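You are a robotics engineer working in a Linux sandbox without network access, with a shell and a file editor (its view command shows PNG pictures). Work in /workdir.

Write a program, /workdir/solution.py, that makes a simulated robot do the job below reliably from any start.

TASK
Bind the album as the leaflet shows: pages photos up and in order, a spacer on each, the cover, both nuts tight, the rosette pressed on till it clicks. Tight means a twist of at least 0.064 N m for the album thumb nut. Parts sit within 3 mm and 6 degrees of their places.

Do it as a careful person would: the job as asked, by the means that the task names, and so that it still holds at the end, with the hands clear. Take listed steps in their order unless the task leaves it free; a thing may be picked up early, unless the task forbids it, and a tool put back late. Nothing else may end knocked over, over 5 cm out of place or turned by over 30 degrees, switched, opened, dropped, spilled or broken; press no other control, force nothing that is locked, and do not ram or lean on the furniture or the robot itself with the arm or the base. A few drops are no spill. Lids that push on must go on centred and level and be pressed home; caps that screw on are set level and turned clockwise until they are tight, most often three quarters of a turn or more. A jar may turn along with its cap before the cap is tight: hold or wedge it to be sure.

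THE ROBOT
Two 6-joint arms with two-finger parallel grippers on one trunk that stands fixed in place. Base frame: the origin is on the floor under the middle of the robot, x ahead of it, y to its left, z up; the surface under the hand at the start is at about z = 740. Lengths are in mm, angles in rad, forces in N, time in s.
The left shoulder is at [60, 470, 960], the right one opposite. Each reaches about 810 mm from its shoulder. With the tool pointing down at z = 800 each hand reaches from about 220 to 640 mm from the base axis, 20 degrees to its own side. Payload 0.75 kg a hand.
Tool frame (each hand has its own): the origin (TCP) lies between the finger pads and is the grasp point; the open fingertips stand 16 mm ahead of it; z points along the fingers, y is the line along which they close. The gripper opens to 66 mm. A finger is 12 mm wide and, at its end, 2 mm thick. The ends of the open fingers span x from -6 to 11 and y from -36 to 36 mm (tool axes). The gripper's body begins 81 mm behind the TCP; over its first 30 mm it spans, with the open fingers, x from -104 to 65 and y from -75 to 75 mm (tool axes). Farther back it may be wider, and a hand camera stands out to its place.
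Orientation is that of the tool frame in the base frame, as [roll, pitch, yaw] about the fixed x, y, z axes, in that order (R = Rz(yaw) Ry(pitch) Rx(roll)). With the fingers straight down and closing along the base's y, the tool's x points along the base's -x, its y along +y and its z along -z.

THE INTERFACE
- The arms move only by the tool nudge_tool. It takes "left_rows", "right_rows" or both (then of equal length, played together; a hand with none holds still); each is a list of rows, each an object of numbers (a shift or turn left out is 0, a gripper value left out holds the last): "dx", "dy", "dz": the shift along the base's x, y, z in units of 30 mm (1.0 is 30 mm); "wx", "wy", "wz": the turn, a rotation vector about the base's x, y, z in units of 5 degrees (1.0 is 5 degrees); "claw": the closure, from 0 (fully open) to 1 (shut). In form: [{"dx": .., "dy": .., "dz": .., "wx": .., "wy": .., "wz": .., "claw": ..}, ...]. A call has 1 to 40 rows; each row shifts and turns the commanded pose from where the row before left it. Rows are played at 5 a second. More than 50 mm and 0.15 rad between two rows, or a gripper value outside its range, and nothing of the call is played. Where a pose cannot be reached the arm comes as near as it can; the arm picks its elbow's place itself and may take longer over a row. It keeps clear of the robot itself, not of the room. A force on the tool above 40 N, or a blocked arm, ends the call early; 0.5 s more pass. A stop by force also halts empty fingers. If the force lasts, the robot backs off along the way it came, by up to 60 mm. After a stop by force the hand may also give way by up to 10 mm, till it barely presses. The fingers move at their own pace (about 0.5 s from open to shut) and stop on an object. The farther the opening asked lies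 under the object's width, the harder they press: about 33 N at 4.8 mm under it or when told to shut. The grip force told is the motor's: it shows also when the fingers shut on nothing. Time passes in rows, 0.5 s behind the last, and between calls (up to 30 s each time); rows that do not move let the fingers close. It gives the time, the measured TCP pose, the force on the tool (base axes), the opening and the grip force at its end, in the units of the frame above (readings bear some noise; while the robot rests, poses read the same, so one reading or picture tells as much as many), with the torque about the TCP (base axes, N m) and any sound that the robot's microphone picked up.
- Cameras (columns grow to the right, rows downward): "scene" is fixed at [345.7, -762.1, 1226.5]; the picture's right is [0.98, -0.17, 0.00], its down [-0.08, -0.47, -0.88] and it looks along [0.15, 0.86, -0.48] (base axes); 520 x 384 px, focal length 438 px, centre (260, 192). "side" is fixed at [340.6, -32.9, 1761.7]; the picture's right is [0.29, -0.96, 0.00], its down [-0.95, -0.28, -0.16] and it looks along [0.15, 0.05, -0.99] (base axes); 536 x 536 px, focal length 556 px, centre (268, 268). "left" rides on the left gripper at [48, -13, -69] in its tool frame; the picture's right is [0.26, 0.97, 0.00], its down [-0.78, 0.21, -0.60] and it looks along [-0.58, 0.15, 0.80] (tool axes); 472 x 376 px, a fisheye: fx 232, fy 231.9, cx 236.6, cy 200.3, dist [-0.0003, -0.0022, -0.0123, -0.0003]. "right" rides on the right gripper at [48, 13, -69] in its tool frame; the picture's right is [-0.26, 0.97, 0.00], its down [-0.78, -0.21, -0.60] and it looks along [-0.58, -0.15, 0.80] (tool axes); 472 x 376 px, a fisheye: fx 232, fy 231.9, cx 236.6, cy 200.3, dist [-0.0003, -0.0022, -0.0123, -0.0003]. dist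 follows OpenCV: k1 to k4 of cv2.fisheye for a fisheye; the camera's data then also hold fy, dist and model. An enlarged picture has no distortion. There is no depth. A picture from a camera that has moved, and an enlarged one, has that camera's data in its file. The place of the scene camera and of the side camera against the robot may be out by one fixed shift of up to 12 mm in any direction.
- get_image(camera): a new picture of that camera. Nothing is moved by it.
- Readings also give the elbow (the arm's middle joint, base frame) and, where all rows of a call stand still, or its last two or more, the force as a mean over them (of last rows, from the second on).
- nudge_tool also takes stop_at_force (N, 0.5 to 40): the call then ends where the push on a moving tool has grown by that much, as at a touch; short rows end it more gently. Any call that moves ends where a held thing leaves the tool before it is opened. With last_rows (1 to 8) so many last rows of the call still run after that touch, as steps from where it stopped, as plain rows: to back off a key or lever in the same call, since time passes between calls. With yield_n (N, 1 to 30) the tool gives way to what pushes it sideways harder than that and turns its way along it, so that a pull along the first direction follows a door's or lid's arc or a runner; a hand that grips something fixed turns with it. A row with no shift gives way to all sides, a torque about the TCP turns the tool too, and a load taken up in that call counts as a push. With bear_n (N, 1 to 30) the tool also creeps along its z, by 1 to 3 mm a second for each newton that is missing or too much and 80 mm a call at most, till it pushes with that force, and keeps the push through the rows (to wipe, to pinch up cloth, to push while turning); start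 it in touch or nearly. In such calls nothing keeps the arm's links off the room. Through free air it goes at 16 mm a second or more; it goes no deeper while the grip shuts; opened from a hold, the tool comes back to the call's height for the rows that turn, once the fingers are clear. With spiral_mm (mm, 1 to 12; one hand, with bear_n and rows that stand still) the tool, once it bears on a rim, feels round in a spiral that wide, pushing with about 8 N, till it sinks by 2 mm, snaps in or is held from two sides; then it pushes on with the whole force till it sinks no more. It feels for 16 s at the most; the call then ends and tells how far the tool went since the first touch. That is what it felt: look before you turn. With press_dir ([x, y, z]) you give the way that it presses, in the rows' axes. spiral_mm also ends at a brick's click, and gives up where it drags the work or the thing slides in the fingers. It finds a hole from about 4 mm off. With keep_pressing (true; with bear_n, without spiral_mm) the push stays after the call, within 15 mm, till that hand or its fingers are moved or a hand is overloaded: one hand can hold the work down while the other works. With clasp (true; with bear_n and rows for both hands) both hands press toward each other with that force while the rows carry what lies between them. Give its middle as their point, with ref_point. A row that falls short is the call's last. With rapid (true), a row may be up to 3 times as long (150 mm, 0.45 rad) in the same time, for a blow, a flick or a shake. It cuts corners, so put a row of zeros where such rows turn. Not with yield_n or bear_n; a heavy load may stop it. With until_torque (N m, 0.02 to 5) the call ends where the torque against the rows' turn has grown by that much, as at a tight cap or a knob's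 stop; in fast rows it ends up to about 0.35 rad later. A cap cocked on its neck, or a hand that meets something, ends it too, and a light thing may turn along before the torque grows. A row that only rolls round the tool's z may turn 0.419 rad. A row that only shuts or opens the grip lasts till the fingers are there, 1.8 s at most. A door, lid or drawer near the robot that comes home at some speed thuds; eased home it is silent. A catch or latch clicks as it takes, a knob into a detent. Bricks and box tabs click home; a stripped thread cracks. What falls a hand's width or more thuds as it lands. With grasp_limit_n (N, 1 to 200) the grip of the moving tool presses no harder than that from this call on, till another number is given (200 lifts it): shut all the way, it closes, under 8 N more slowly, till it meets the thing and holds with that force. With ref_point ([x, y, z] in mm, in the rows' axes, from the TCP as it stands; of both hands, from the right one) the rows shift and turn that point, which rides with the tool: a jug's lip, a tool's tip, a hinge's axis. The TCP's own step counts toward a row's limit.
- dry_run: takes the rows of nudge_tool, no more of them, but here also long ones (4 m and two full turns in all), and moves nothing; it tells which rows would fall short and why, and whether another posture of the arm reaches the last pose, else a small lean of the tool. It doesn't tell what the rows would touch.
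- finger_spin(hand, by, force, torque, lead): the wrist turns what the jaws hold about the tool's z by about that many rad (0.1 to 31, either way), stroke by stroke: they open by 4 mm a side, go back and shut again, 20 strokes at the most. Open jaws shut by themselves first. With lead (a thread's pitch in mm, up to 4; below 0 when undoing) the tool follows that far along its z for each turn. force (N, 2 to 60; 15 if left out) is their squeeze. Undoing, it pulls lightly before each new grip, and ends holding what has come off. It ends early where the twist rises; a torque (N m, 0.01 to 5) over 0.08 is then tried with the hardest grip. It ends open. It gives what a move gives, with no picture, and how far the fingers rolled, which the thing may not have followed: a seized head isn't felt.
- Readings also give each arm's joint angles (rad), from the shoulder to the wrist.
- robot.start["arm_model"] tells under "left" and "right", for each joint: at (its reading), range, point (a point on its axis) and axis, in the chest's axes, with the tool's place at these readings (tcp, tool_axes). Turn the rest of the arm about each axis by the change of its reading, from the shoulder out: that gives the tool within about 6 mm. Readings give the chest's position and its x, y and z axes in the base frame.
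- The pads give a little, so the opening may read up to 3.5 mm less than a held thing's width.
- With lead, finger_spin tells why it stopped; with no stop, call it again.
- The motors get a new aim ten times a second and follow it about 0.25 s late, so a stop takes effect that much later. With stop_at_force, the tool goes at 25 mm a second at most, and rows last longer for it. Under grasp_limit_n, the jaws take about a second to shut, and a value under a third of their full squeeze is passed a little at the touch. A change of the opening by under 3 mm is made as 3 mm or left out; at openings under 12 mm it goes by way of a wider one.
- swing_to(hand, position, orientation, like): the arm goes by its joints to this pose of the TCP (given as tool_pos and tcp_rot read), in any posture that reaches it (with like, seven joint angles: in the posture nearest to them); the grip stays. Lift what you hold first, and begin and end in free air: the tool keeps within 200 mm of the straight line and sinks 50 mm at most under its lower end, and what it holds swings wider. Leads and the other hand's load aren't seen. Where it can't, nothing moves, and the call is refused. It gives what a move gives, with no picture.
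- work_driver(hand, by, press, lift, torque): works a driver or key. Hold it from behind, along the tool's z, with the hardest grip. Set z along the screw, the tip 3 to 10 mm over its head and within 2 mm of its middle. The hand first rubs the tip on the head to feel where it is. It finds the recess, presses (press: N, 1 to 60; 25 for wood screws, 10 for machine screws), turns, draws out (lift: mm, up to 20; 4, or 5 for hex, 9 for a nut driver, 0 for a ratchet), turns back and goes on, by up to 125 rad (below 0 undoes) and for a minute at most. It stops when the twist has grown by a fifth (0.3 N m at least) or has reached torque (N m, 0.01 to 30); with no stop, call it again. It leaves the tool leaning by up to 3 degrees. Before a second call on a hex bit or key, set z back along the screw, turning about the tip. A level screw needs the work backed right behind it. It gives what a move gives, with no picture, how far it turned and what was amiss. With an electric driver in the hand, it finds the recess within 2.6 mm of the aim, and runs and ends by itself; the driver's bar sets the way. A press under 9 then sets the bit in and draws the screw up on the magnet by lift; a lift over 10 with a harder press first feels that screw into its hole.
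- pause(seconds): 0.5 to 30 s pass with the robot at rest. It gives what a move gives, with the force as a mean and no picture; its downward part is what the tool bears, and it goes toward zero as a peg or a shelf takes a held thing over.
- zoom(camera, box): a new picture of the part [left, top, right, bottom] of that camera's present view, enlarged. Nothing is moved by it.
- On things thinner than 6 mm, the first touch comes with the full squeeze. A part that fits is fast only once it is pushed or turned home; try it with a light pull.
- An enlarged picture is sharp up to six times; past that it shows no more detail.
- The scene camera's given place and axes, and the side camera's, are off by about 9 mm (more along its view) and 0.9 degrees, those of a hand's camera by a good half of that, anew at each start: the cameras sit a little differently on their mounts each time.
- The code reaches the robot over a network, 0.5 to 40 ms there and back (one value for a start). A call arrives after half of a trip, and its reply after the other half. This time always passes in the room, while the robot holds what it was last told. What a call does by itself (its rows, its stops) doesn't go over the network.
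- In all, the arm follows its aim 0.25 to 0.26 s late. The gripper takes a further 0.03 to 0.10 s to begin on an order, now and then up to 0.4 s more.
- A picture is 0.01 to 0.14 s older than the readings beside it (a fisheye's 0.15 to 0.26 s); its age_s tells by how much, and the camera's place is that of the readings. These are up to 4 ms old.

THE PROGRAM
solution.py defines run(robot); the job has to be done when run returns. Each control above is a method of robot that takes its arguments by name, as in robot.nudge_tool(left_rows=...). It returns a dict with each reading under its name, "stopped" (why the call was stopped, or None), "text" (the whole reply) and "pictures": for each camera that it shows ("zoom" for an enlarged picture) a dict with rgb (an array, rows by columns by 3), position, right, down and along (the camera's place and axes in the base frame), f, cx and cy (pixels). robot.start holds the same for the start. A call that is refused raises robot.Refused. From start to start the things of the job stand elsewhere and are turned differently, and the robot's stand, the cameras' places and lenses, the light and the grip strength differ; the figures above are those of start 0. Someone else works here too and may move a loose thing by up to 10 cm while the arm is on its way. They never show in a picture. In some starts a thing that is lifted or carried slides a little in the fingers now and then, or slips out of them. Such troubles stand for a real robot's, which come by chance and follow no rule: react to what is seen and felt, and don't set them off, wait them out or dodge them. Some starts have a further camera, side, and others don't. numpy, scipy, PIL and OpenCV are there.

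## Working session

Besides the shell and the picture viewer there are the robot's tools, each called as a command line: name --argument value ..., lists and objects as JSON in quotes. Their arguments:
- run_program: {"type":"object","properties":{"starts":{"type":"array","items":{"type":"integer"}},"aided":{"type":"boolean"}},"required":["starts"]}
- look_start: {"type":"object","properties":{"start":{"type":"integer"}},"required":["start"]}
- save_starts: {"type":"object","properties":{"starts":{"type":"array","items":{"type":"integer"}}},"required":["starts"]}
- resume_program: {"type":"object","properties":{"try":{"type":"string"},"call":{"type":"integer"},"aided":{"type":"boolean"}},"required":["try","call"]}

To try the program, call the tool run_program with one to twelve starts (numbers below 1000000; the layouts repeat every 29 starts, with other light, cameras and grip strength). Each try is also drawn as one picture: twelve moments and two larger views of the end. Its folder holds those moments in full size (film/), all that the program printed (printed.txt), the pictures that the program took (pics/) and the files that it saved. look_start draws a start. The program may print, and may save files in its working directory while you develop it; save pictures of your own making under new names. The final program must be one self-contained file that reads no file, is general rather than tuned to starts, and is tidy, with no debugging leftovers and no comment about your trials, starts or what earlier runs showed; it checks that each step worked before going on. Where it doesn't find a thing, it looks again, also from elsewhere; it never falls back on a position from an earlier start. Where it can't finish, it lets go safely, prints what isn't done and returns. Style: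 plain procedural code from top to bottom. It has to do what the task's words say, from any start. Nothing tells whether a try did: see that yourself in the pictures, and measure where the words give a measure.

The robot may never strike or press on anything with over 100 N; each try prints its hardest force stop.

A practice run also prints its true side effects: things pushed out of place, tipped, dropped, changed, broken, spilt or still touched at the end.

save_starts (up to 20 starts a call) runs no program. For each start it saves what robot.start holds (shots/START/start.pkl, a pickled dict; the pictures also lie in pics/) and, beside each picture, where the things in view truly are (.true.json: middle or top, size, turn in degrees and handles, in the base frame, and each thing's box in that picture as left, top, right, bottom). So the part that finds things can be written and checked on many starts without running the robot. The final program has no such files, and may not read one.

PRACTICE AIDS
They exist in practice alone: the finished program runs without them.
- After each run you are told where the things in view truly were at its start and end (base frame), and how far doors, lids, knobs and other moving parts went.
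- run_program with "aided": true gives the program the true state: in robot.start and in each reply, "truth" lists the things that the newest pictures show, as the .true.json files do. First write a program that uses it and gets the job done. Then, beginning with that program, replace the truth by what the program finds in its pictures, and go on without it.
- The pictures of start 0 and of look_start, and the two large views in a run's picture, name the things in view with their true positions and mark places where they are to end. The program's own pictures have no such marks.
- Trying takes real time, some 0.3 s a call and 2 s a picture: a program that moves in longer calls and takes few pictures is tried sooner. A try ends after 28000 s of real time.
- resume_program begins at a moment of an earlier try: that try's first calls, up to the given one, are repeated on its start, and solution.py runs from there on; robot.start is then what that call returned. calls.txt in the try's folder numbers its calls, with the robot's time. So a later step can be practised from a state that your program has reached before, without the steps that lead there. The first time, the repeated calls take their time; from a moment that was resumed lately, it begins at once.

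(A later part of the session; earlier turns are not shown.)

```bash
cd /workdir && ls && wc -l a_core.py b_see.py c_plan.py d_work.py dbg.py && cat build.sh
```

```text
__pycache__
a_core.py
a_core_v1.py
a_core_v37.py
a_core_v4.py
a_core_v5.py
arms.pkl
b_see.py
b_see_v3.py
b_see_v37.py
b_see_v4.py
b_see_v5.py
base0.py
build.sh
c_plan.py
c_plan_v37.py
c_plan_v4.py
c_plan_v5.py
c_plan_v6.py
d_work.py
d_work_v1.py
d_work_v2.py
d_work_v3.py
d_work_v37.py
d_work_v4.py
d_work_v5.py
d_work_v6.py
dbg.py
ds
e1.py
e2.py
e3.py
e4.py
e5.py
e6.py
e7.py
exp.py
exp0.py
jj.py
kin.py
lib.py
m.py
mont.py
p1.py
p2.py
p3.py
pics
plot.py
res.py
rr.py
runs
shots
sol_keep.py
solution.py
st.py
start0
summ.py
t1.py
t10.py
t11.py
t12.py
t13.py
t14.py
t15.py
t16.py
t17.py
t18.py
t19.pkl
t19.py
t2.py
t20.py
t21.py
t22.py
t23.py
t24.py
t25.py
t26.py
t27.py
t28.py
t29.py
t3.pkl
t3.py
t30.py
t31.py
t32.py
t33.py
t34.py
t35.py
t36.py
t37.py
t38.py
t39.py
t4.py
t40.py
t41.py
t42.py
t43.py
t44.py
t45.py
t46.py
t47.py
t48.py
t49.pkl
t49.py
t5.py
t50.py
t51.py
t52.py
t53.py
t54.py
t55.py
t56.py
t57.py
t58.py
t59.py
t6.py
t60.py
t61.py
t62.py
t63.py
t64.py
t64b.py
t65.py
t66.py
t67.py
t68.py
t69.py
t7.py
t70.py
t71.py
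t72.py
t73.py
t74.py
t75.py
t76.py
t77.py
t78.py
t79.py
t8.py
t80.py
t81.py
t82.py
t83.py
t84.py
t85.py
t9.py
t90.py
t91.py
t92.py
t93.py
t94.py
t95.py
t96.py
tplan.py
v
vis0.py
vis1.py
vv.py
  614 a_core.py
  239 b_see.py
  268 c_plan.py
  766 d_work.py
  106 dbg.py
 1993 total
#!/bin/bash
cat "$@" dbg.py > solution.py; python3 -m py_compile solution.py
```

```bash
cd /workdir && cat a_core.py
```

```text
import functools
import itertools
from types import SimpleNamespace

import cv2
import numpy as np
from scipy import ndimage, optimize, stats
from scipy.spatial.transform import Rotation

BOARD_HALF = np.array([160.0, 380.0])
BOARD_HEIGHT = 746.0
TABLE = -6.0
ASKEW = -2.0
GRID = 25.4
BROWN = np.array([115.0, 83.0, 56.0])
UP = np.array([0.0, 0.0, 1.0])
TURNING = [0, 1, 3, 4, 5, 6]
SAG = np.array([0, 23, 10, 0, 0, 0]) / 1000
BAND = np.array([2.5, 15, 8, 3, 3, 3]) / 1000
RUN_UP = np.array([5, 20, 18, 12, 12, 12]) / 1000
STIFFNESS = np.array([43, 265, 227, 10, 70, 10])
SAFE = 64.0
PIXEL = 2.0
HANDOVER = 6.0
POST_X, POST_Y, POST_TOP = 40.0, 20.0, 38.0
LEDGE = 30.0
STUD_Y = -8.5
PITCH = 0.8
TIGHT = 0.064
LEANS = (0, 10, 18, 25, 31, 36, 39, 42, 44)
PAGE_ORDER = ("red", "cream", "green", "pink", "blue")

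world = SimpleNamespace(robot=None, arms={}, things=[], fixtures=[], album=None, stack=3.0,
                        snapped=False, view=None, in_hand=None)


class Trouble(Exception):
    """Something that the program cannot put right."""


# ---------------------------------------------------------------- geometry

def rot(vector):
    return cv2.Rodrigues(np.array(vector, float))[0]


def frame(axes, place):
    pose = np.eye(4)
    pose[:3, :3], pose[:3, 3] = axes, place
    return pose


def flat(x, y, z, yaw=0.0):
    return frame(rot([0, 0, yaw]), [x, y, z])


def inv(pose):
    return frame(pose[:3, :3].T, -pose[:3, :3].T @ pose[:3, 3])


def apply(pose, points):
    return np.asarray(points, float) @ pose[:3, :3].T + pose[:3, 3]


def gap(start, end):
    """Shift and rotation vector that lead from one pose to another."""
    return np.r_[end[:3, 3] - start[:3, 3], Rotation.from_matrix(end[:3, :3] @ start[:3, :3].T).as_rotvec()]


def shifted(pose, step):
    return frame(rot(step[3:]) @ pose[:3, :3], pose[:3, 3] + step[:3])


def raised(pose, height):
    return frame(pose[:3, :3], pose[:3, 3] + height * UP)


def turned_about(place, yaw, pose):
    return flat(*place, yaw) @ flat(*-place) @ pose


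def heading(pose):
    return np.arctan2(pose[1, 0], pose[0, 0])


def wrap(angle):
    return (angle + np.pi) % (2 * np.pi) - np.pi


def leaning(place, yaw, lean):
    """Tool pose with the fingers pointing down and, by lean degrees, toward yaw; the camera is on top."""
    return frame(rot([0, 0, yaw]) @ rot([0, -np.radians(lean), 0]) @ np.diag([1.0, -1.0, -1.0]), place)


def angle_about(axis, u, v):
    return np.arctan2(np.linalg.det([axis, u, v]), u @ v - (axis @ u) * (axis @ v))


# -------------------------------------------------------------- kinematics

def forward(arm, q):
    pose = np.eye(4)
    for axis, point, turn in zip(arm.axes, arm.points, q - arm.at):
        axes = rot(axis * turn)
        pose = pose @ frame(axes, point - axes @ point)
    return pose @ arm.home


def inverse(arm, pose):
    """Joint angles for a pose as the motors read it, elbow up; the arm stretches toward what is too far."""
    axes, (shoulder, elbow, wrist) = arm.axes, arm.points[[1, 2, 4]]
    motion = pose @ inv(arm.home)
    goal, upper, fore = apply(motion, wrist) - shoulder, shoulder - elbow, wrist - elbow
    bend = angle_about(axes[2], fore, upper)
    cosine = (upper @ upper + fore @ fore - goal @ goal) / 2 / np.linalg.norm(upper) / np.linalg.norm(fore)
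    d = np.zeros(6)
    d[2] = bend - np.sign(bend) * np.arccos(np.clip(cosine, -1, 1))
    d[0] = angle_about(axes[0], wrist - shoulder, goal)
    d[1] = angle_about(axes[1], rot(axes[2] * d[2]) @ fore - upper, goal @ rot(axes[0] * d[0]))
    rest = (rot(axes[0] * d[0]) @ rot(axes[1] * d[1]) @ rot(axes[2] * d[2])).T @ motion[:3, :3]
    bend = angle_about(axes[4], axes[5], axes[3])
    d[4] = bend - np.sign(bend) * np.arccos(np.clip(axes[3] @ rest @ axes[5], -1, 1))
    d[3] = angle_about(axes[3], rot(axes[4] * d[4]) @ axes[5], rest @ axes[5])
    d[5] = angle_about(axes[5], axes[4], (rot(axes[3] * d[3]) @ rot(axes[4] * d[4])).T @ rest @ axes[4])
    return wrap(arm.at + d)


def tip_pose(arm, q=None, calib=None):
    """True pose of the point between the fingertips, in the board's frame."""
    q, calib = arm.q if q is None else q, arm.calib if calib is None else calib
    return frame(rot(calib[3:6]), calib[:3]) @ forward(arm, q + calib[6:12]) @ flat(*calib[12:])


def joints_for(arm, tip):
    calib = arm.calib
    return inverse(arm, inv(frame(rot(calib[3:6]), calib[:3])) @ tip @ flat(*-calib[12:])) - calib[6:12]


def read_pose(reply, name):
    return frame(Rotation.from_euler('xyz', reply[name + '_tcp_rot']).as_matrix(), reply[name + '_tool_pos'])


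def note(reply):
    """Takes both arms' state from a reply; joint and tool readings are merged."""
    for name, arm in world.arms.items():
        q = np.array(reply[name + '_joint angles'])[TURNING]
        pose, weight = forward(arm, q), np.repeat([1 / 0.2, 1 / 0.0007], 3)
        slope = np.array([gap(pose, forward(arm, q + 1e-3 * e)) * weight / 1e-3 for e in np.eye(6)])
        arm.q = q + np.linalg.solve(slope @ slope.T + np.eye(6) / 0.0007 ** 2,
                                    slope @ (gap(pose, read_pose(reply, name)) * weight))
        arm.opening = reply[name + '_opening']
    world.snapped |= any(line.startswith('heard') and ('snap' in line or 'click' in line)
                         for line in reply.get('text', '').splitlines())
    return reply


def make_arm(start, name):
    model = start['arm_model'][name]
    chest = frame(np.array(start['chest axes']).T, start['chest position'])
    axes = np.array(model['axis'])[TURNING] @ chest[:3, :3].T
    tool = Rotation.from_matrix(np.array(model['tool_axes']).T).as_matrix()
    return SimpleNamespace(
        name=name, side=1 if name == 'left' else -1, axes=axes / np.linalg.norm(axes, axis=1)[:, None],
        points=apply(chest, np.array(model['point'])[TURNING]), at=np.array(model['at'])[TURNING],
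        limits=np.array(model['range'])[TURNING], home=chest @ frame(tool, model['tcp']),
        calib=np.r_[0, 0, -BOARD_HEIGHT, np.zeros(9), 1, 0, 14.5],
        spread=np.diag(np.r_[60, 60, 5, 0.004, 0.004, 0.1, 0.001, [0.03] * 5, 2, 1, 2] ** 2),
        felt=[(np.full(6, 9), np.full(6, way), SAG - way * BAND) for way in (1, -1)],
        q=None, aim=None, sure=False, parked=False, held=None, taken=None, hold=None, opening=None, mount=None, seen_at=None, gain=np.ones(3))


# ------------------------------------------------------------------ motion

def play(arm, aims, openings, **options):
    """Sends the motors through a list of joint aims, one a row. A stop leaves their aim unknown."""
    rows, pose = [], forward(arm, arm.aim)
    for aim, opening in zip(aims, openings):
        aim = np.clip(aim, arm.limits[:, 0] + 0.01, arm.limits[:, 1] - 0.01)
        step, pose = gap(pose, forward(arm, aim)), forward(arm, aim)
        count = int(max(np.linalg.norm(step[:3]) / 48, np.linalg.norm(step[3:]) / 0.145)) + 1
        values = (np.r_[step[:3] / 30, np.degrees(step[3:]) / 5] / count).tolist()
        values += [] if opening is None else [float(1 - opening / 66)]
        rows += [dict(zip(('dx', 'dy', 'dz', 'wx', 'wy', 'wz', 'claw'), values))] * count
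    for first in range(0, len(rows), 40):
        reply = note(world.robot.nudge_tool(**{arm.name + '_rows': rows[first:first + 40]}, yield_n=30, **options))
        arm.aim, arm.sure = aim, arm.sure and not reply['stopped']
        if reply['stopped']:
            arm.aim = arm.q - hang(arm, arm.q)[0]
            break
    return reply


def hang(arm, q):
    """How far each joint sags from its aim, and its dead band, as felt in postures like this one."""
    postures, ways, lags = np.array(arm.felt).transpose(1, 0, 2)
    weight = abs(ways) * (0.03 + np.exp(-((postures - q)[:, :3] ** 2).sum(1, keepdims=True) / 0.1))
    ahead, back = ((weight * lags * side).sum(0) / (weight * side).sum(0) for side in (ways > 0, ways < 0))
    return (ahead + back) / 2, np.maximum(back - ahead, 0) / 2


def spaced(arm, path, pace, turn=0.09):
    """Postures along a path of postures, about pace mm apart, with a gentle start and end."""
    poses = [forward(arm, q) for q in path]
    steps = [gap(a, b) for a, b in zip(poses, poses[1:])]
    length = [max(np.linalg.norm(s[:3]) / pace, np.linalg.norm(s[3:]) / turn, abs(d).max() / turn / 2, 1e-6)
              for s, d in zip(steps, np.diff(path, axis=0))]
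    marks = np.r_[0, np.cumsum(length)]
    share = np.linspace(0, 1, int(marks[-1] * 1.5) + 3)[1:]
    share = share * share * (3 - 2 * share)
    return list(np.array([np.interp(share * marks[-1], marks, joint) for joint in np.transpose(path)]).T)


def aims_for(arm, postures):
    """Motor aims that make up for sag and friction along postures, and the way each joint last went."""
    aims, way, last = [], np.zeros(6), arm.q
    for q in postures:
        moved = abs(q - last) > 0.0015
        way, last = np.where(moved, np.sign(q - last), way), np.where(moved, q, last)
        sag, band = hang(arm, q)
        aims.append(q - sag + way * band)
    return aims, way


def follow(arm, postures, free=True, opening=None, after=0, **options):
    """Goes through postures and ends with the joints at ease. In free air it learns how they hang.

    The fingers go to an opening first, or after so many postures."""
    aims, way = aims_for(arm, postures)
    start, end, still = arm.q, postures[-1], [arm.aim] * (opening is not None and not after)
    rows = still + aims + [aims[-1]] * 2 + [end - hang(arm, end)[0]]
    reply = play(arm, rows, [None] * after + [opening] * (len(rows) - after), **options)
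    if free and arm.sure:
        moved = np.ptp([start] + postures, axis=0) > 0.004
        arm.felt.append((arm.q, way * moved * (aims[-1] < arm.limits[:, 1] - 0.01), arm.q - aims[-1]))
    return reply


def swing(arm, q):
    """Goes to a posture through free air; this also makes the motors' aim known."""
    pose = forward(arm, q)
    try:
        reply = note(world.robot.swing_to(
            hand=arm.name, position=pose[:3, 3].tolist(), like=np.insert(q, 2, 0).tolist(),
            orientation=Rotation.from_matrix(pose[:3, :3]).as_euler('xyz').tolist()))
    except world.robot.Refused as e:
        print('  REFUSED', e)
        return
    arm.aim, arm.sure = q, not reply['stopped']


def line(arm, start, goal):
    """Postures along a short straight move. The elbow's friction costs most, so the others stand in for it."""
    here, path, others = tip_pose(arm, start), [start], np.delete(np.eye(6), 2, 0)
    weight = np.repeat([10, 200], 3)
    for share in np.linspace(0, 1, 5)[1:]:
        q, target = path[-1], shifted(here, gap(here, goal) * share)
        for _ in range(2):
            pose = tip_pose(arm, q)
            slope = np.array([gap(pose, tip_pose(arm, q + 1e-3 * e)) * weight / 1e-3 for e in others])
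            q = q + np.linalg.solve(slope @ slope.T + 400 * np.eye(5), slope @ (gap(pose, target) * weight)) @ others
        path.append(q)
    if np.linalg.norm(gap(tip_pose(arm, q), goal)[3:]) > 0.025:
        return [start] + [joints_for(arm, shifted(here, gap(here, goal) * share)) for share in (0.25, 0.5, 0.75, 1)]
    return path


def glide(arm, goal, pace=5, **options):
    """A short straight move of the fingertips."""
    return follow(arm, spaced(arm, line(arm, arm.q, goal), pace), **options)


def wriggling(arm, path, pace=0.35):
    """Postures that creep along a path while the tool sways by a millimetre, so that holes find their posts."""
    postures = np.array(spaced(arm, path, pace))
    phase = 2 * np.pi * np.arange(len(postures))[::-1]
    return list(postures + np.outer(np.sin(phase / 9), [0.0022, 0, 0, 0, 0, 0])
                + np.outer(np.sin(phase / 6), [0, 0, 0, 0, 0.007, 0]))


def wriggle(arm, goal, pace=0.35):
    follow(arm, wriggling(arm, line(arm, arm.q, goal), pace), free=False)


def come_down(arm, goal, bias=0, depth=0, sway=False):
    """Comes down on a pose with all joints on the move, which repeats best, and goes depth mm on.

    Returns the bias on the joints that would have met the pose."""
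    onward = line(arm, joints_for(arm, goal), raised(goal, -max(depth, 8)))
    start = onward[0] - np.where(onward[-1] - onward[0] < -0.002, -RUN_UP, RUN_UP)
    postures = spaced(arm, [arm.q, start + bias], 8)
    if sway:
        postures += spaced(arm, np.array([start] + onward[:2]) + bias, 4) + wriggling(arm, np.array(onward[1:]) + bias)
    else:
        postures += spaced(arm, np.array([start] + onward[:5 if depth else 1]) + bias, 4)
    follow(arm, postures, free=False)
    return bias + onward[0] - arm.q


def crossing(arm, start, end, heights):
    """Postures that lead by the joints from one to another, with the fingertips at these heights."""
    path = np.linspace(start, end, len(heights))
    for q, height in zip(path, heights):
        for _ in range(2):
            z = tip_pose(arm, q)[2, 3]
            q[1] += 0.01 * (height - z) / (tip_pose(arm, q + [0, 0.01, 0, 0, 0, 0])[2, 3] - z)
    return list(path)


def travel(arm, goal, height=SAFE, opening=None):
    """Rises to a safe height, crosses over and comes down on a pose. A load is carried low, in case it falls."""
    if not arm.sure:
        here = tip_pose(arm)
        follow(arm, spaced(arm, line(arm, arm.q, raised(here, max(height + 30 - here[2, 3], 0))), 12))
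        swing(arm, arm.q)
    here, end = tip_pose(arm), joints_for(arm, goal)
    if arm.held is None:
        heights, pace = np.linspace(max(height, here[2, 3]), max(height, goal[2, 3] + 8), 12), 36
    else:
        heights, pace = carrying_heights(arm, crossing(arm, arm.q, end, np.full(12, 40))), 26
        heights[0], heights[-1] = max(heights[0], here[2, 3]), max(heights[-1], goal[2, 3] + 8)
    lift = line(arm, arm.q, raised(here, heights[0] - here[2, 3]))
    drop = line(arm, end, raised(goal, heights[-1] - goal[2, 3]))[::-1]
    rise = spaced(arm, lift, 12) if heights[0] > here[2, 3] + 3 else []
    follow(arm, rise + spaced(arm, crossing(arm, lift[-1], drop[0], heights), pace, 0.12) + spaced(arm, drop, 12),
           opening=opening, after=len(rise))
    if arm.sure:
        swing(arm, arm.aim)


def grip(arm, opening, limit=200):
    claw = float(np.clip(1 - opening / 66, 0, 1))
    return note(world.robot.nudge_tool(**{arm.name + '_rows': [{'claw': claw}, {}]}, grasp_limit_n=limit))


def feel_friction(arm):
    """Feels each joint's dead band by coming to one posture from both sides."""
    middle = arm.q
    for way in (1, -1, 1, -1):
        far = middle - way * np.array([12, 45, -30, 15, 15, 15]) / 1000
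        follow(arm, spaced(arm, [arm.q, far], 25) + spaced(arm, [far, middle], 10))


# ----------------------------------------------------------------- cameras

def given_pose(picture):
    axes = np.array([picture['right'], picture['down'], picture['along']]).T
    return frame(Rotation.from_matrix(axes).as_matrix(), picture['position'])


def project(picture, points):
    """Pixels of points given in the camera's frame."""
    off_axis = np.hypot(points[..., 0], points[..., 1]) + 1e-9
    angle = np.arctan2(off_axis, points[..., 2])
    if 'dist' in picture:
        radius = angle * np.polyval(np.r_[picture['dist'][::-1], 1], angle ** 2)
    else:
        radius = np.tan(angle)
    scale = np.where(angle < 1.06, radius, 50) / off_axis
    return np.stack([picture['f'] * scale * points[..., 0] + picture['cx'] - 0.5,
                     picture.get('fy', picture['f']) * scale * points[..., 1] + picture['cy'] - 0.5], -1)


def rays(picture, pixels):
    """Directions, in the camera's frame, of fisheye pixels."""
    plane = (pixels + 0.5 - [picture['cx'], picture['cy']]) / [picture['f'], picture['fy']]
    radius = np.linalg.norm(plane, axis=-1, keepdims=True) + 1e-9
    angle = radius
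    for _ in range(4):
        angle = radius / np.polyval(np.r_[picture['dist'][::-1], 1], angle ** 2)
    return np.concatenate([plane / radius * np.sin(angle), np.cos(angle)], -1)


def sample(image, picture, pose, points):
    """Image values at points of a thing whose pose in the camera's frame is given; NaN out of view."""
    pixels = project(picture, apply(pose, points)).astype(np.float32).reshape(len(points), -1, 2)
    values = cv2.remap(image, pixels[..., 0], pixels[..., 1], cv2.INTER_CUBIC,
                       borderMode=cv2.BORDER_CONSTANT, borderValue=[np.nan] * 4)
    return values.reshape(points.shape[:-1] + image.shape[2:])


def profiles(image, picture, pose, points, along, across, offsets, width):
    """Image values on short lines across an edge, each averaged along the edge."""
    spots = (points[:, None, None] + across[:, None, None] * offsets[:, None, None]
             + along[:, None, None] * np.linspace(-width, width, 7)[:, None])
    return sample(image, picture, pose, spots).mean(2)


def peaks(scores, offsets):
    """Place and height of each row's highest peak; no height where it lies at the row's end."""
    scores = np.nan_to_num(scores)
    index, rows = np.clip(scores.argmax(1), 1, len(offsets) - 2), np.arange(len(scores))
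    a, b, c = scores[rows, index - 1], scores[rows, index], scores[rows, index + 1]
    shift = np.clip(0.5 * (a - c) / np.minimum(a - 2 * b + c, -1e-9), -1, 1)
    return offsets[index] + shift * (offsets[1] - offsets[0]), b * (b >= a) * (b >= c)


def fit_lines(picture, pose_of, prior, spread, guess, points, along, found, noise):
    """Adjusts parameters till a model's edges pass through the points found on them.

    Returns the parameters, their covariance and each point's miss in pixels."""
    pixels = project(picture, apply(pose_of(guess), found))
    weight, steps = np.linalg.inv(spread), np.sqrt(np.diag(spread)) * 1e-3
    for _ in range(5):
        pose = pose_of(guess)
        model = project(picture, apply(pose, points))
        normal = (project(picture, apply(pose, points + 0.3 * along)) - model)[:, ::-1] * [1, -1]
        normal /= np.linalg.norm(normal, axis=1, keepdims=True) + 1e-9
        miss = ((pixels - model) * normal).sum(1)
        slope = np.array([((project(picture, apply(pose_of(guess + step), points)) - model) * normal).sum(1)
                          for step in np.diag(steps)]) / steps[:, None]
        scale = max(noise, 1.5 * np.median(abs(miss)))
        trust = slope / (scale * (1 + (miss / scale) ** 2)) ** 2
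        information = trust @ slope.T + weight
        guess = guess + np.linalg.solve(information, trust @ miss + weight @ (prior - guess))
    return guess, np.linalg.inv(information), miss


def segments(*lines):
    """Points, about so many mm apart, and directions along (start, end, spacing) lines."""
    points, along = [], []
    for start, end, spacing in lines:
        run = np.subtract(end, start, dtype=float)
        count = max(1, round(np.linalg.norm(run) / spacing))
        points += [start + run * (k + 0.5) / count for k in range(count)]
        along += [run / np.linalg.norm(run)] * count
    return np.array(points), np.array(along)


# ------------------------------------------------------------- calibration

def calibrate_mount(arm):
    """Finds where the hand's camera sits, from the open fingers' outline against the bare table."""
    picture = world.robot.zoom(camera=arm.name, box=[120, 80, 360, 272])['pictures']['zoom']
    nominal = inv(forward(arm, arm.q) @ flat(*arm.calib[12:])) @ given_pose(picture)
    lines = []
    for side in (1, -1):
        a, b, c, d, e = (np.array([[11.0, 12.3, -27.4], [4.9, 1.45, 0], [4.9, 0.15, 0], [-4.9, 0.05, 0],
                                   [-14.2, 2.55, -27.4]]) + [0, arm.opening / 2, 0]) * [1, side, 1]
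        lines += [(*pair[::side], 1.5) for pair in ((a, b), (c, d), (d, e))]
    points, along = segments(*lines)
    grey = picture['rgb'].astype(np.float32).mean(2)
    grey /= np.percentile(grey, 75)
    across = np.cross(points - nominal[:3, 3], along)
    across /= np.linalg.norm(across, axis=1, keepdims=True)
    shifts = np.mgrid[-16:17:2, -16:17:2, -16:17:2].reshape(3, -1).T
    outside, inside = (sample(np.minimum(grey, 0.6), picture, inv(nominal), points + across * d - shifts[:, None])
                       for d in (1.2, -1.2))
    shift = np.r_[shifts[np.nan_to_num(outside - inside).sum(1).argmax()], 0, 0, 0]
    spread = np.diag(np.repeat([6.0, 0.008], 3) ** 2)
    for reach in (3, 1.5, 1):
        offsets = np.linspace(-reach, reach, 31)
        values = profiles(grey, picture, inv(shifted(nominal, shift)), points, along, across, offsets, 0.4)
        offset, height = peaks(np.gradient(values, axis=1), offsets)
        ok = height > 0.02
        if ok.sum() < 30:
            return False
        shift, _, miss = fit_lines(picture, lambda s: inv(shifted(nominal, s)), np.zeros(6), spread, shift,
                                   points[ok], along[ok], (points + across * offset[:, None])[ok], 0.5)
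    arm.mount = shifted(nominal, shift)
    print('mount', arm.name, shift.round(3), (abs(miss) < 1).sum(), len(points), np.median(abs(miss)))
    return (abs(miss) < 1).sum() > 0.7 * len(points)


def board_in_camera(arm, calib=None):
    return inv(tip_pose(arm, calib=calib) @ arm.mount)


def find_board(arm):
    """From high up, fits the board's outline; the board's frame is then the frame of all poses."""
    picture = world.robot.get_image(camera=arm.name)['pictures'][arm.name]
    rgb = cv2.GaussianBlur(picture['rgb'].astype(np.float32), (0, 0), 0.8) + 1
    bright = rgb.min(2)
    rgb /= np.median(rgb[(bright > np.percentile(bright, 75)) & (bright < np.percentile(bright, 92))], axis=0)
    red, green, blue = rgb.transpose(2, 0, 1)
    brown = (red > 1.12 * green) & (red < 1.7 * green) & (green > 1.1 * blue) & (green < 1.8 * blue) & (red > 0.2)
    labels, count = ndimage.label(ndimage.binary_opening(brown, iterations=2))
    if not count:
        return False
    board = labels == np.bincount(labels[brown & (labels > 0)]).argmax()
    arm.gain = (BROWN / np.median(picture['rgb'][board], axis=0)).astype(np.float32)
    rim = ndimage.binary_dilation(board) & ~ndimage.binary_fill_holes(board)
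    hull = cv2.fillConvexPoly(np.zeros(rim.shape, np.uint8), cv2.convexHull(cv2.findNonZero(board.astype(np.uint8))), 1)
    rim &= ndimage.maximum_filter(blue * (hull == 0), 7) > 0.5
    if rim.sum() < 200:
        return False
    directions = rays(picture, np.argwhere(rim)[:, ::-1])

    def on_board(calib):
        camera = inv(board_in_camera(arm, calib))
        ways = directions @ camera[:3, :3].T
        return camera[:2, 3] - ways[:, :2] * camera[2, 3] / np.minimum(ways[:, 2:], -0.1)

    start, sigma = arm.calib.copy(), np.sqrt(np.diag(arm.spread))
    corners = cv2.boxPoints(cv2.minAreaRect(on_board(start).astype(np.float32)))
    short = min(corners[1] - corners[0], corners[2] - corners[1], key=np.linalg.norm)
    base = inv(flat(*corners.mean(0), 0, np.arctan(short[1] / short[0]))) @ frame(rot(start[3:6]), start[:3])
    start[:6] = gap(np.eye(4), base)
    fit = optimize.least_squares(
        lambda d: np.r_[(abs(on_board(start + d * sigma)) - BOARD_HALF).max(1) / 3, d], np.zeros(15), loss='soft_l1')
    arm.calib = start + fit.x * sigma
    print('board', arm.name, rim.sum(), np.median(abs(fit.fun)), arm.calib.round(3))
    if not locate(arm, picture).locked:
        return False
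    print('rim', np.percentile(abs((abs(on_board(arm.calib)) - BOARD_HALF).max(1)), [50, 75, 90]))
    return np.percentile(abs((abs(on_board(arm.calib)) - BOARD_HALF).max(1)), 88) < 10


def grid_lines():
    lines = [([i * GRID, (j + 0.1) * GRID, 0], [i * GRID, (j + 0.9) * GRID, 0], 10)
             for i in range(-6, 7) for j in range(-14, 14)]
    lines += [([(i + 0.1) * GRID, j * GRID, 0], [(i + 0.9) * GRID, j * GRID, 0], 10)
              for i in range(-6, 6) for j in range(-14, 15)]
    return segments(*lines)


GRID_POINTS, GRID_ALONG = grid_lines()


def finger_points(opening, depths):
    """Corners of the two fingers' cross-sections at these depths behind their tips."""
    d = np.array(depths, float)[:, None]
    corners = np.stack([[4.9, 4.9, -4.9, -4.9] + d * [0.22, 0.22, -0.34, -0.34],
                        [0, 1.5, 1.5, 0] + d * [0.05, 0.4, 0.4, 0.08] + opening / 2, -d * [1, 1, 1, 1]], -1)
    return [corners.reshape(-1, 3) * [1, side, 1] for side in (1, -1)]


def without_fingers(arm, picture, rgb):
    """The picture with NaN where the fingers hide the view."""
    hidden = np.zeros(rgb.shape[:2], np.uint8)
    for finger in finger_points(arm.opening, np.arange(0, 81, 10)):
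        pixels = project(picture, apply(inv(arm.mount), finger)).round().astype(np.int32)
        for first in range(0, len(pixels) - 4, 4):
            cv2.fillConvexPoly(hidden, cv2.convexHull(pixels[first:first + 8]), 1)
    return np.where(ndimage.binary_dilation(hidden, iterations=2)[..., None], np.nan, rgb).astype(np.float32)


def outline_shift(picture, pose, bare, white):
    """How far from its expected place the board shows, by where its bare top meets the white table."""
    corners = np.array([[1, 1, 0], [-1, 1, 0], [-1, -1, 0], [1, -1, 0], [1, 1, 0]]) * np.r_[BOARD_HALF, 0]
    points, along = segments(*[(a, b, 12) for a, b in zip(corners, corners[1:])])
    steps, out, shift = np.arange(-32, 33, 2), 4 * np.cross(along, UP), np.zeros(3)
    for axis in np.eye(3)[:2]:
        own, shifts = abs(out @ axis) > 1, np.outer(steps, axis)
        inside, outside = (sample(image.astype(np.float32), picture, pose, (points + step)[own] + shifts[:, None])
                           for image, step in ((bare, -out), (white, out)))
        scores = np.nansum(inside * outside, 1) - 0.1 * abs(steps)
        shift += shifts[scores.argmax()] * (scores.max() > 3)
    return shift


def locate(arm, picture):
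    """Corrects the arm's calibration by the grid on the board; gives the picture with its true pose."""
    rgb = picture['rgb'].astype(np.float32)
    soft = cv2.GaussianBlur(rgb, (0, 0), 0.8) + 1
    pose = board_in_camera(arm)
    ratio = np.log(soft * arm.gain / BROWN)
    level = ratio.mean(2)
    bare = (abs(ratio - level[..., None]).max(2) < 0.13) & (level > -0.8) & (level < 0.4)
    ridges = np.clip(cv2.GaussianBlur(level, (0, 0), 0.3) - cv2.GaussianBlur(level, (0, 0), 2.2), -0.1, 0.1)
    ridges = (ridges * ndimage.binary_erosion(bare, iterations=2)).astype(np.float32)
    moved = 0 if arm.seen_at is None else np.linalg.norm(arm.q - arm.seen_at)
    spread = arm.spread + np.diag(np.r_[0.2, 0.2, 0.1, 0, 0, 0.0005, [0.0005 + 0.004 * moved] * 6, 0, 0, 0] ** 2)
    calib, locked = arm.calib.copy(), False
    if tip_pose(arm)[2, 3] > 80:
        calib[:3] -= outline_shift(picture, pose, bare, ratio[..., 2] > 0.8)
    across, pose = np.cross(UP, GRID_ALONG), board_in_camera(arm, calib)
    pixels = project(picture, apply(pose, GRID_POINTS))
    sharp = np.linalg.norm(project(picture, apply(pose, GRID_POINTS + across)) - pixels, axis=1) > 0.45
    shown = sharp & (pixels > 3).all(1) & (pixels < np.array(rgb.shape[1::-1]) - 4).all(1)
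    points, along, across = GRID_POINTS[shown], GRID_ALONG[shown], across[shown]
    for reach in (12, 6, 3, 1.5) if len(points) > 30 else ():
        offsets = np.linspace(-reach, reach, int(reach * 6) + 5)
        offset, height = peaks(profiles(ridges, picture, board_in_camera(arm, calib), points, along, across,
                                        offsets, 3), offsets)
        ok, locked = height > 0.006, False
        ways, shifts = along[ok, :2] > 0.5, (across * offset[:, None])[ok]
        if ways.sum(0).min() < 12:
            break
        common = np.array([np.median(shifts[ways[:, 1], 0]), np.median(shifts[ways[:, 0], 1]), 0])
        calib[:3] -= common
        calib, after, miss = fit_lines(picture, lambda c: board_in_camera(arm, c), arm.calib, spread, calib,
                                       points[ok], along[ok], points[ok] + shifts - common, 0.4)
        good = abs(miss) < 0.4
        locked = (ways[good].sum(0) > np.maximum(0.55 * ways.sum(0), 12)).all()
    if locked:
        if np.linalg.norm(gap(tip_pose(arm), tip_pose(arm, calib=calib))[:3]) > 4: print('  locate', arm.name, good.sum(), good.mean().round(2), np.median(abs(miss)).round(2), (gap(tip_pose(arm), tip_pose(arm, calib=calib)) * [1, 1, 1, 1000, 1000, 1000]).round(1))
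        arm.calib, arm.spread, arm.seen_at = calib, after, arm.q
    else:
        print('  NOLOCK', arm.name)
    return SimpleNamespace(picture=picture, rgb=without_fingers(arm, picture, rgb * arm.gain),
                           board=board_in_camera(arm), tip=tip_pose(arm), locked=locked)


def look(arm):
    return locate(arm, world.robot.get_image(camera=arm.name)['pictures'][arm.name])


def set_up(arm):
    """Turns the hand camera-side up and calibrates it on the fingers and on the board."""
    for x, y in ((270, 190), (230, 280), (250, 110)):
        swing(arm, joints_for(arm, leaning([x, arm.side * y, 110], 0, 30)))
        grip(arm, 66)
        if calibrate_mount(arm):
            break
    else:
        raise Trouble('the fingers of the %s hand could not be made out' % arm.name)
    base = arm.calib
    for x, y in ((420, 100), (380, 180), (470, 40)):
        arm.calib = base
        swing(arm, joints_for(arm, leaning([x, arm.side * y, 190], 0, 33)))
        note(world.robot.pause(seconds=0.5))
        if find_board(arm):
            return feel_friction(arm)
    raise Trouble('the board could not be found')
```

```bash
cd /workdir && cat b_see.py
```

```text
# ---------------------------------------------------------- finding things

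COLOURS = {'red': (190, 46, 58), 'cream': (214, 197, 160), 'green': (102, 135, 87), 'pink': (222, 150, 152),
           'blue': (62, 86, 130), 'tan': (200, 162, 110), 'grey': (62, 56, 50)}


def circle(x, y, z, radius, count):
    angles = np.linspace(0, 2 * np.pi, count, endpoint=False)
    out = np.stack([np.cos(angles), np.sin(angles), 0 * angles], -1)
    return [x, y, z] + radius * out, np.cross(UP, out)


def card(half, thick, zones, bumps=(), holes_y=20, turns=1, squeeze=20, depth=5.5):
    """A flat part: x runs along it, y toward its spine, z up from its underside. Bumps are (middle, half sizes, top)."""
    x, y = half
    lines = segments(*[((-s * (x - 4), -s * y, thick), (s * (x - 4), -s * y, thick), 4) for s in (1, -1)],
                     *[((s * x, -s * (y - 2), thick), (s * x, s * (y - 2), thick), 2) for s in (1, -1)])
    holes = [circle(side * POST_X, holes_y, thick, 2.9, 10) for side in (1, -1) if holes_y is not None]
    return SimpleNamespace(half=np.array(half, float), thick=thick, blocks=[((0, 0), half, thick), *bumps], round=False,
                           zones=zones, edges=[np.concatenate(part) for part in zip(lines, *holes)], slack=1,
                           holes_y=holes_y, turns=turns, squeeze=squeeze, depths=(depth, 0),
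                           offsets=(0, -12, -24, -34, 12, 24, 34))


def disc(radius, height, colour, slack, depth, *rims):
    """A round part, with rims as (radius, height)."""
    half = np.array([radius, radius], float)
    return SimpleNamespace(half=half, thick=rims[0][1], blocks=[((0, 0), half, height)], round=True,
                           zones=[(colour, (radius, -radius, radius), None)], slack=slack,
                           edges=[np.concatenate(part) for part in zip(*(circle(0, 0, z, r, 40) for r, z in rims))],
                           holes_y=None, turns=48, squeeze=15, depths=(depth,), offsets=(0, -0.33 * radius, -0.6 * radius))


def page(colour):
    return card((60, 28), 2, [(colour, (60, -28, 28), (46, -21.5, 7))], [((0, -7.25), (46, 14.25), 5)])


KINDS = {colour + ' page': page(colour) for colour in PAGE_ORDER} | {
    'spacer': card((60, 8), 3, [('tan', (60, -8, 8), None)], holes_y=0, turns=2, squeeze=28, depth=3),
    'front cover': card((61, 29), 3, [('red', (61, 10.5, 29), None), ('grey', (61, -29, 10.5), None)],
                        [((0, STUD_Y), (2.5, 2.5), 8)], squeeze=26),
    'back cover': card((61, 29), 3, [('grey', (61, -29, 29), None)],
                       [((side * POST_X, POST_Y), (2.5, 2.5), POST_TOP) for side in (1, -1)], holes_y=None),
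    'nut': disc(9, 11.5, 'brass', 1, -2.5, (8.3, 11.5)),
    'rosette': disc(15, 12, 'red', 1.8, -1.5, (14.7, 6), (5.3, 10.5))}
FALLEN_NUT = SimpleNamespace(half=np.array([6.0, 9.0]), thick=18, blocks=[((0, 0), (6, 9), 18)], round=False,
                             holes_y=None, turns=1, squeeze=15, depths=(-2,), offsets=(0,))
ON_EDGE = frame(rot([1.45, 0, 0]), [0, 1.5, 8])


def underside(kind):
    """Points all over the underside of a kind of thing."""
    return np.mgrid[-1:1:41j, -1:1:15j, 0:1].reshape(3, -1).T * np.r_[kind.half, 0]


def lowest_corner(kind, pose):
    points = apply(pose, underside(kind))
    return points[points[:, 2].argmin()]


def ground_under(place):
    return 0.0 if (abs(place[:2]) < BOARD_HALF).all() else TABLE


def likeness(rgb, colour, on_board):
    """How much each pixel looks like a colour, in light or in shade."""
    if colour == 'brass':
        red, green, blue = np.moveaxis(rgb, -1, 0)
        yellow = np.clip(((2 * green - red - blue) / (green + 40) - 0.08) / 0.08, 0, 1) * (red > 0.97 * green)
        return np.maximum(yellow, on_board & (green > 0.95 * red) & (green > 190))
    ratio = np.log((np.maximum(rgb, 0) + 3) / np.add(COLOURS[colour], 3))
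    level = ratio.mean(-1)
    hue = np.linalg.norm(ratio - level[..., None], axis=-1) / (0.33 if colour in ('red', 'blue') else 0.17)
    own = np.exp(-hue ** 4) * (level > (-0.95 if colour == 'cream' else -1.4)) * (level < 0.5)
    if colour == 'tan':
        level = np.nan_to_num(level, nan=-3)
        own *= ~on_board | (level - ndimage.grey_opening(level, 13) > 0.22)
    return own


def stencil(kind, zone, yaw):
    """Weights that add up a colour inside a zone of a part and take off that around it."""
    reach = (np.hypot(*kind.half) + 8) // PIXEL * PIXEL
    u, v = np.mgrid[-reach:reach + 1:PIXEL, -reach:reach + 1:PIXEL]
    x, y = u * np.cos(yaw) + v * np.sin(yaw), v * np.cos(yaw) - u * np.sin(yaw)

    def outside(half, low, high):
        return np.hypot(x, y) - half if kind.round else np.maximum(abs(x) - half, np.maximum(low - y, y - high))

    distance = outside(*zone[1])
    if zone[2]:
        distance = np.maximum(distance, -outside(*zone[2]))
    inner, outer = np.clip(-distance / PIXEL, 0, 1), np.clip(distance / PIXEL, 0, 1) * (distance < 8)
    return (inner / inner.sum() - 1.4 * outer / outer.sum()).astype(np.float32)


def search(view, kind, plane, reach, any_turn=True):
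    """Poses near plane, and level with it, at which a view shows a kind of thing: (score, pose), best first."""
    span = (reach + np.hypot(*kind.half) + 8) // PIXEL * PIXEL
    u, v = np.mgrid[-span:span + 1:PIXEL, -span:span + 1:PIXEL]
    points = np.stack([u, v, 0 * u + kind.thick], -1)
    rgb = sample(cv2.GaussianBlur(view.rgb, (5, 5), 1), view.picture, view.board @ plane, points)
    place, unseen = apply(plane, points), np.isnan(rgb[..., 0])
    on_board = (abs(place[..., :2]) < BOARD_HALF + 3).all(-1) & (place[..., 2] < 16)
    maps = [np.where(unseen, 0.3, likeness(rgb, zone[0], on_board)).astype(np.float32) for zone in kind.zones]
    yaws = [0] if kind.round else np.radians(np.arange(0, 360 / kind.turns, 6) if any_turn else np.arange(-8, 9, 4))
    scores = np.array([np.mean([cv2.filter2D(own, -1, stencil(kind, zone, yaw))
                                for own, zone in zip(maps, kind.zones)], 0) for yaw in yaws])
    best, found = scores.max(0) * (np.hypot(u, v) <= reach), []
    while best.max() > 0.3 and len(found) < 8:
        at = np.unravel_index(best.argmax(), best.shape)
        pose = flat(u[at], v[at], 0, yaws[scores[(slice(None), *at)].argmax()])
        found.append((best[at], plane @ pose))
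        best[(abs(apply(inv(pose), points)[..., :2]) < 1.6 * kind.half + 4).all(-1)] = 0
    return found


def contrast(view, kind):
    """The image that edges are looked for in. For flat parts hue counts most, as prints and shadows change little of it."""
    image = np.log(np.maximum(view.rgb, 0) + 25)
    return image if kind.round else 4 * image - 3 * image.mean(2, keepdims=True)


def edge_strength(view, image, kind, poses):
    """The mean contrast across a thing's edges, for each of some poses."""
    points, along = kind.edges
    spots = np.array([points + np.cross(along, UP) * side + along * step for side in (-1, 1) for step in (-0.7, 0.7)])
    values = sample(image, view.picture, view.board, np.array([apply(pose, spots) for pose in poses]))
    strength = np.minimum(np.linalg.norm(values[:, 2:].mean(1) - values[:, :2].mean(1), axis=-1), 0.6)
    return np.nansum(strength, 1) / (np.isfinite(strength).sum(1) + 1)


def fit_edges(view, image, kind, pose, lift, tilt):
    """Fits a thing's edges, its height free by about lift mm and its tilt by tilt rad.

    Returns the pose and the share of the edges in view that lie where they should; glare may hide part of a rim."""
    points, along = kind.edges
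    across, guess = np.cross(along, UP), np.zeros(7)
    spread = np.diag(np.r_[4, 4, lift, np.broadcast_to(tilt, 2), 1e-4 if kind.round else 0.06, 0.2] ** 2)

    def pose_of(p):
        return view.board @ pose @ frame(rot(p[3:6]) * np.r_[1 + p[6] / kind.half, 1], p[:3])

    for reach in (4, 2.5, 1.5, 1.2):
        offsets = np.arange(-reach, reach + 0.01, 0.2)
        values = profiles(image, view.picture, pose_of(guess), points, along, across, offsets, 0.8)
        seen = np.isfinite(values).all((1, 2))
        slope = np.linalg.norm(ndimage.gaussian_filter1d(values, 1.5, axis=1, order=1, mode='nearest'), axis=-1)
        offset, height = peaks(slope * np.exp(-0.3 * (offsets / reach) ** 2), offsets)
        ok = seen & (height > (0.015 if kind.round else 0.02))
        if ok.sum() < 10:
            return pose, 0
        guess, _, miss = fit_lines(view.picture, pose_of, np.zeros(7), spread, guess, points[ok], along[ok],
                                   (points + across * offset[:, None])[ok], 0.5)
    shown = max(ok.sum(), 0.6 * seen.sum()) if kind.round else seen.sum()
    return pose @ frame(rot(guess[3:6]), guess[:3]), (abs(miss) < kind.slack).sum() / shown


def refine(view, kind, guesses, lift, tilt, slide=12):
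    """Fits of a thing's edges from some guesses, best first: (pose, quality). A flat part may be off lengthwise by slide mm."""
    image, fits = contrast(view, kind), []
    for guess in guesses:
        if not kind.round:
            slid = [guess @ flat(x, 0, 0) for x in range(-slide, slide + 1)]
            guess = slid[edge_strength(view, image, kind, slid).argmax()]
        fits.append(fit_edges(view, image, kind, guess, lift, tilt))
    return sorted(fits, key=lambda fit: -edge_strength(view, image, kind, [fit[0]])[0] * fit[1])


def colour_share(view, kind, pose, colour, extent, but=None):
    """How much of what shows of a zone of a flat part has a colour."""
    half, low, high = extent
    points = np.moveaxis(np.mgrid[2 - half:half - 1:2, low + 2:high - 1:1, kind.thick:kind.thick + 1][..., 0], 0, -1)
    rgb = sample(cv2.GaussianBlur(view.rgb, (5, 5), 1), view.picture, view.board @ pose, points)
    x, y = points[..., 0], points[..., 1]
    shown = np.isfinite(rgb[..., 0]) & ((abs(x) > but[0] + 3) | (y < but[1] - 3) | (y > but[2] + 3) if but else True)
    return ((likeness(rgb, colour, np.False_) > 0.3) & shown).sum() / (shown.sum() + 1)


def ring_share(view, pose, radii, height, colour, glare=False):
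    """How much of some rings round a pose shows a colour, or else glare."""
    points = np.array([circle(0, 0, height, radius, 32)[0] for radius in radii])
    return np.mean(likeness(sample(view.rgb, view.picture, view.board @ pose, points), colour, glare) > 0.3)


def is_sound(view, kind, pose, quality):
    """Whether a fit can be trusted: edges where they should be, the right colours, above ground, photos up."""
    if quality < 0.8:
        return False
    if kind is KINDS['nut']:
        on_board = (abs(pose[:2, 3]) < BOARD_HALF - 25).all()
        return (ring_share(view, pose, (2, 4, 6), 11.5, 'brass', True)
                - ring_share(view, pose, (13, 15), 11.5, 'brass', on_board)) > 0.78
    if kind is KINDS['rosette']:
        pearl, petals, around = (ring_share(view, pose, radii, height, 'red')
                                 for radii, height in (((1, 2.5), 11.5), ((9, 11, 13), 6), ((19, 21), 6)))
        return pearl < 0.3 and petals > 0.6 and around < 0.45
    corner = lowest_corner(kind, pose)
    return (corner[2] > ground_under(corner) - 8
            and all(colour_share(view, kind, pose, *zone) > 0.72 for zone in kind.zones)
            and all(colour_share(view, kind, pose, colour, photos) < 0.6 for colour, _, photos in kind.zones if photos))


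def find_brass(view, place):
    """The middle of the tip of a post or of the stud, looked for near a place: (place, score)."""
    plane = flat(*place)
    camera = inv(view.board @ plane)[:3, 3]
    points = np.moveaxis(np.mgrid[-12:12.1:0.2, -12:12.1:0.2, 0:1][..., 0], 0, -1)
    red, green, blue = np.moveaxis(sample(view.rgb, view.picture, view.board @ plane, points), -1, 0) + 8
    glare = ndimage.binary_dilation((green > 205) & (green > 0.96 * red) & (green > 1.05 * blue), iterations=4)
    brass = np.maximum(np.clip((green / blue - 1.45) / 0.35, 0, 1), glare)
    patch = points[25:-25, 25:-25, :2]
    distances = [np.linalg.norm(patch - camera[:2] * depth / (camera[2] + depth), axis=-1) - radius
                 for depth, radius in [(0, 1.8)] + [(depth, 2.4) for depth in range(2, 20)]]
    inner, outer = np.min(distances[:4], 0) < 0, (np.min(distances[:4], 0) < 1.5) & (np.min(distances, 0) > 0)
    weights = (inner / inner.sum() - outer / outer.sum()).astype(np.float32)
    scores = cv2.matchTemplate(np.nan_to_num(brass, nan=0.2).astype(np.float32), weights, cv2.TM_CCORR)
    at = np.unravel_index(scores.argmax(), scores.shape)
    return apply(plane, np.r_[(np.array(at) - 25) * 0.2, 0]), scores[at]


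def find_fallen_nut(view, place):
    """The pose of a nut that lies on its side near a place, x toward its narrow foot; None if there is none."""
    plane, points = flat(*place), np.moveaxis(np.mgrid[-24:24.1:0.25, -24:24.1:0.25, 9:10][..., 0], 0, -1)
    rgb = sample(view.rgb, view.picture, view.board @ plane, points)
    brass = (likeness(rgb, 'brass', np.bool_(place[2] >= 0)) > 0.5) | (rgb[..., 1] + 8 > 1.9 * (rgb[..., 2] + 8))
    solid = ndimage.binary_fill_holes(ndimage.binary_closing(brass, iterations=3)).astype(np.uint8)
    labels, count = ndimage.label(cv2.morphologyEx(solid, cv2.MORPH_OPEN, cv2.getStructuringElement(2, (25, 25))))
    if not count:
        return None
    spots = points[labels == np.bincount(labels[labels > 0]).argmax()][:, :2]
    spreads, axes = np.linalg.eigh(np.cov(spots.T))
    foot = axes[:, 0] * np.sign(stats.skew(spots @ axes[:, 0]))
    print('  fallen?', len(spots) / 16, np.sqrt(spreads).round(1), stats.skew(spots @ foot).round(2), foot.round(2), spots.mean(0).round(1))
    if 150 < len(spots) / 16 < 245 and spreads[0] < 0.66 * spreads[1] and stats.skew(spots @ foot) > 0.035:
        return plane @ flat(*spots.mean(0), 0, np.arctan2(foot[1], foot[0]))
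    return None
```

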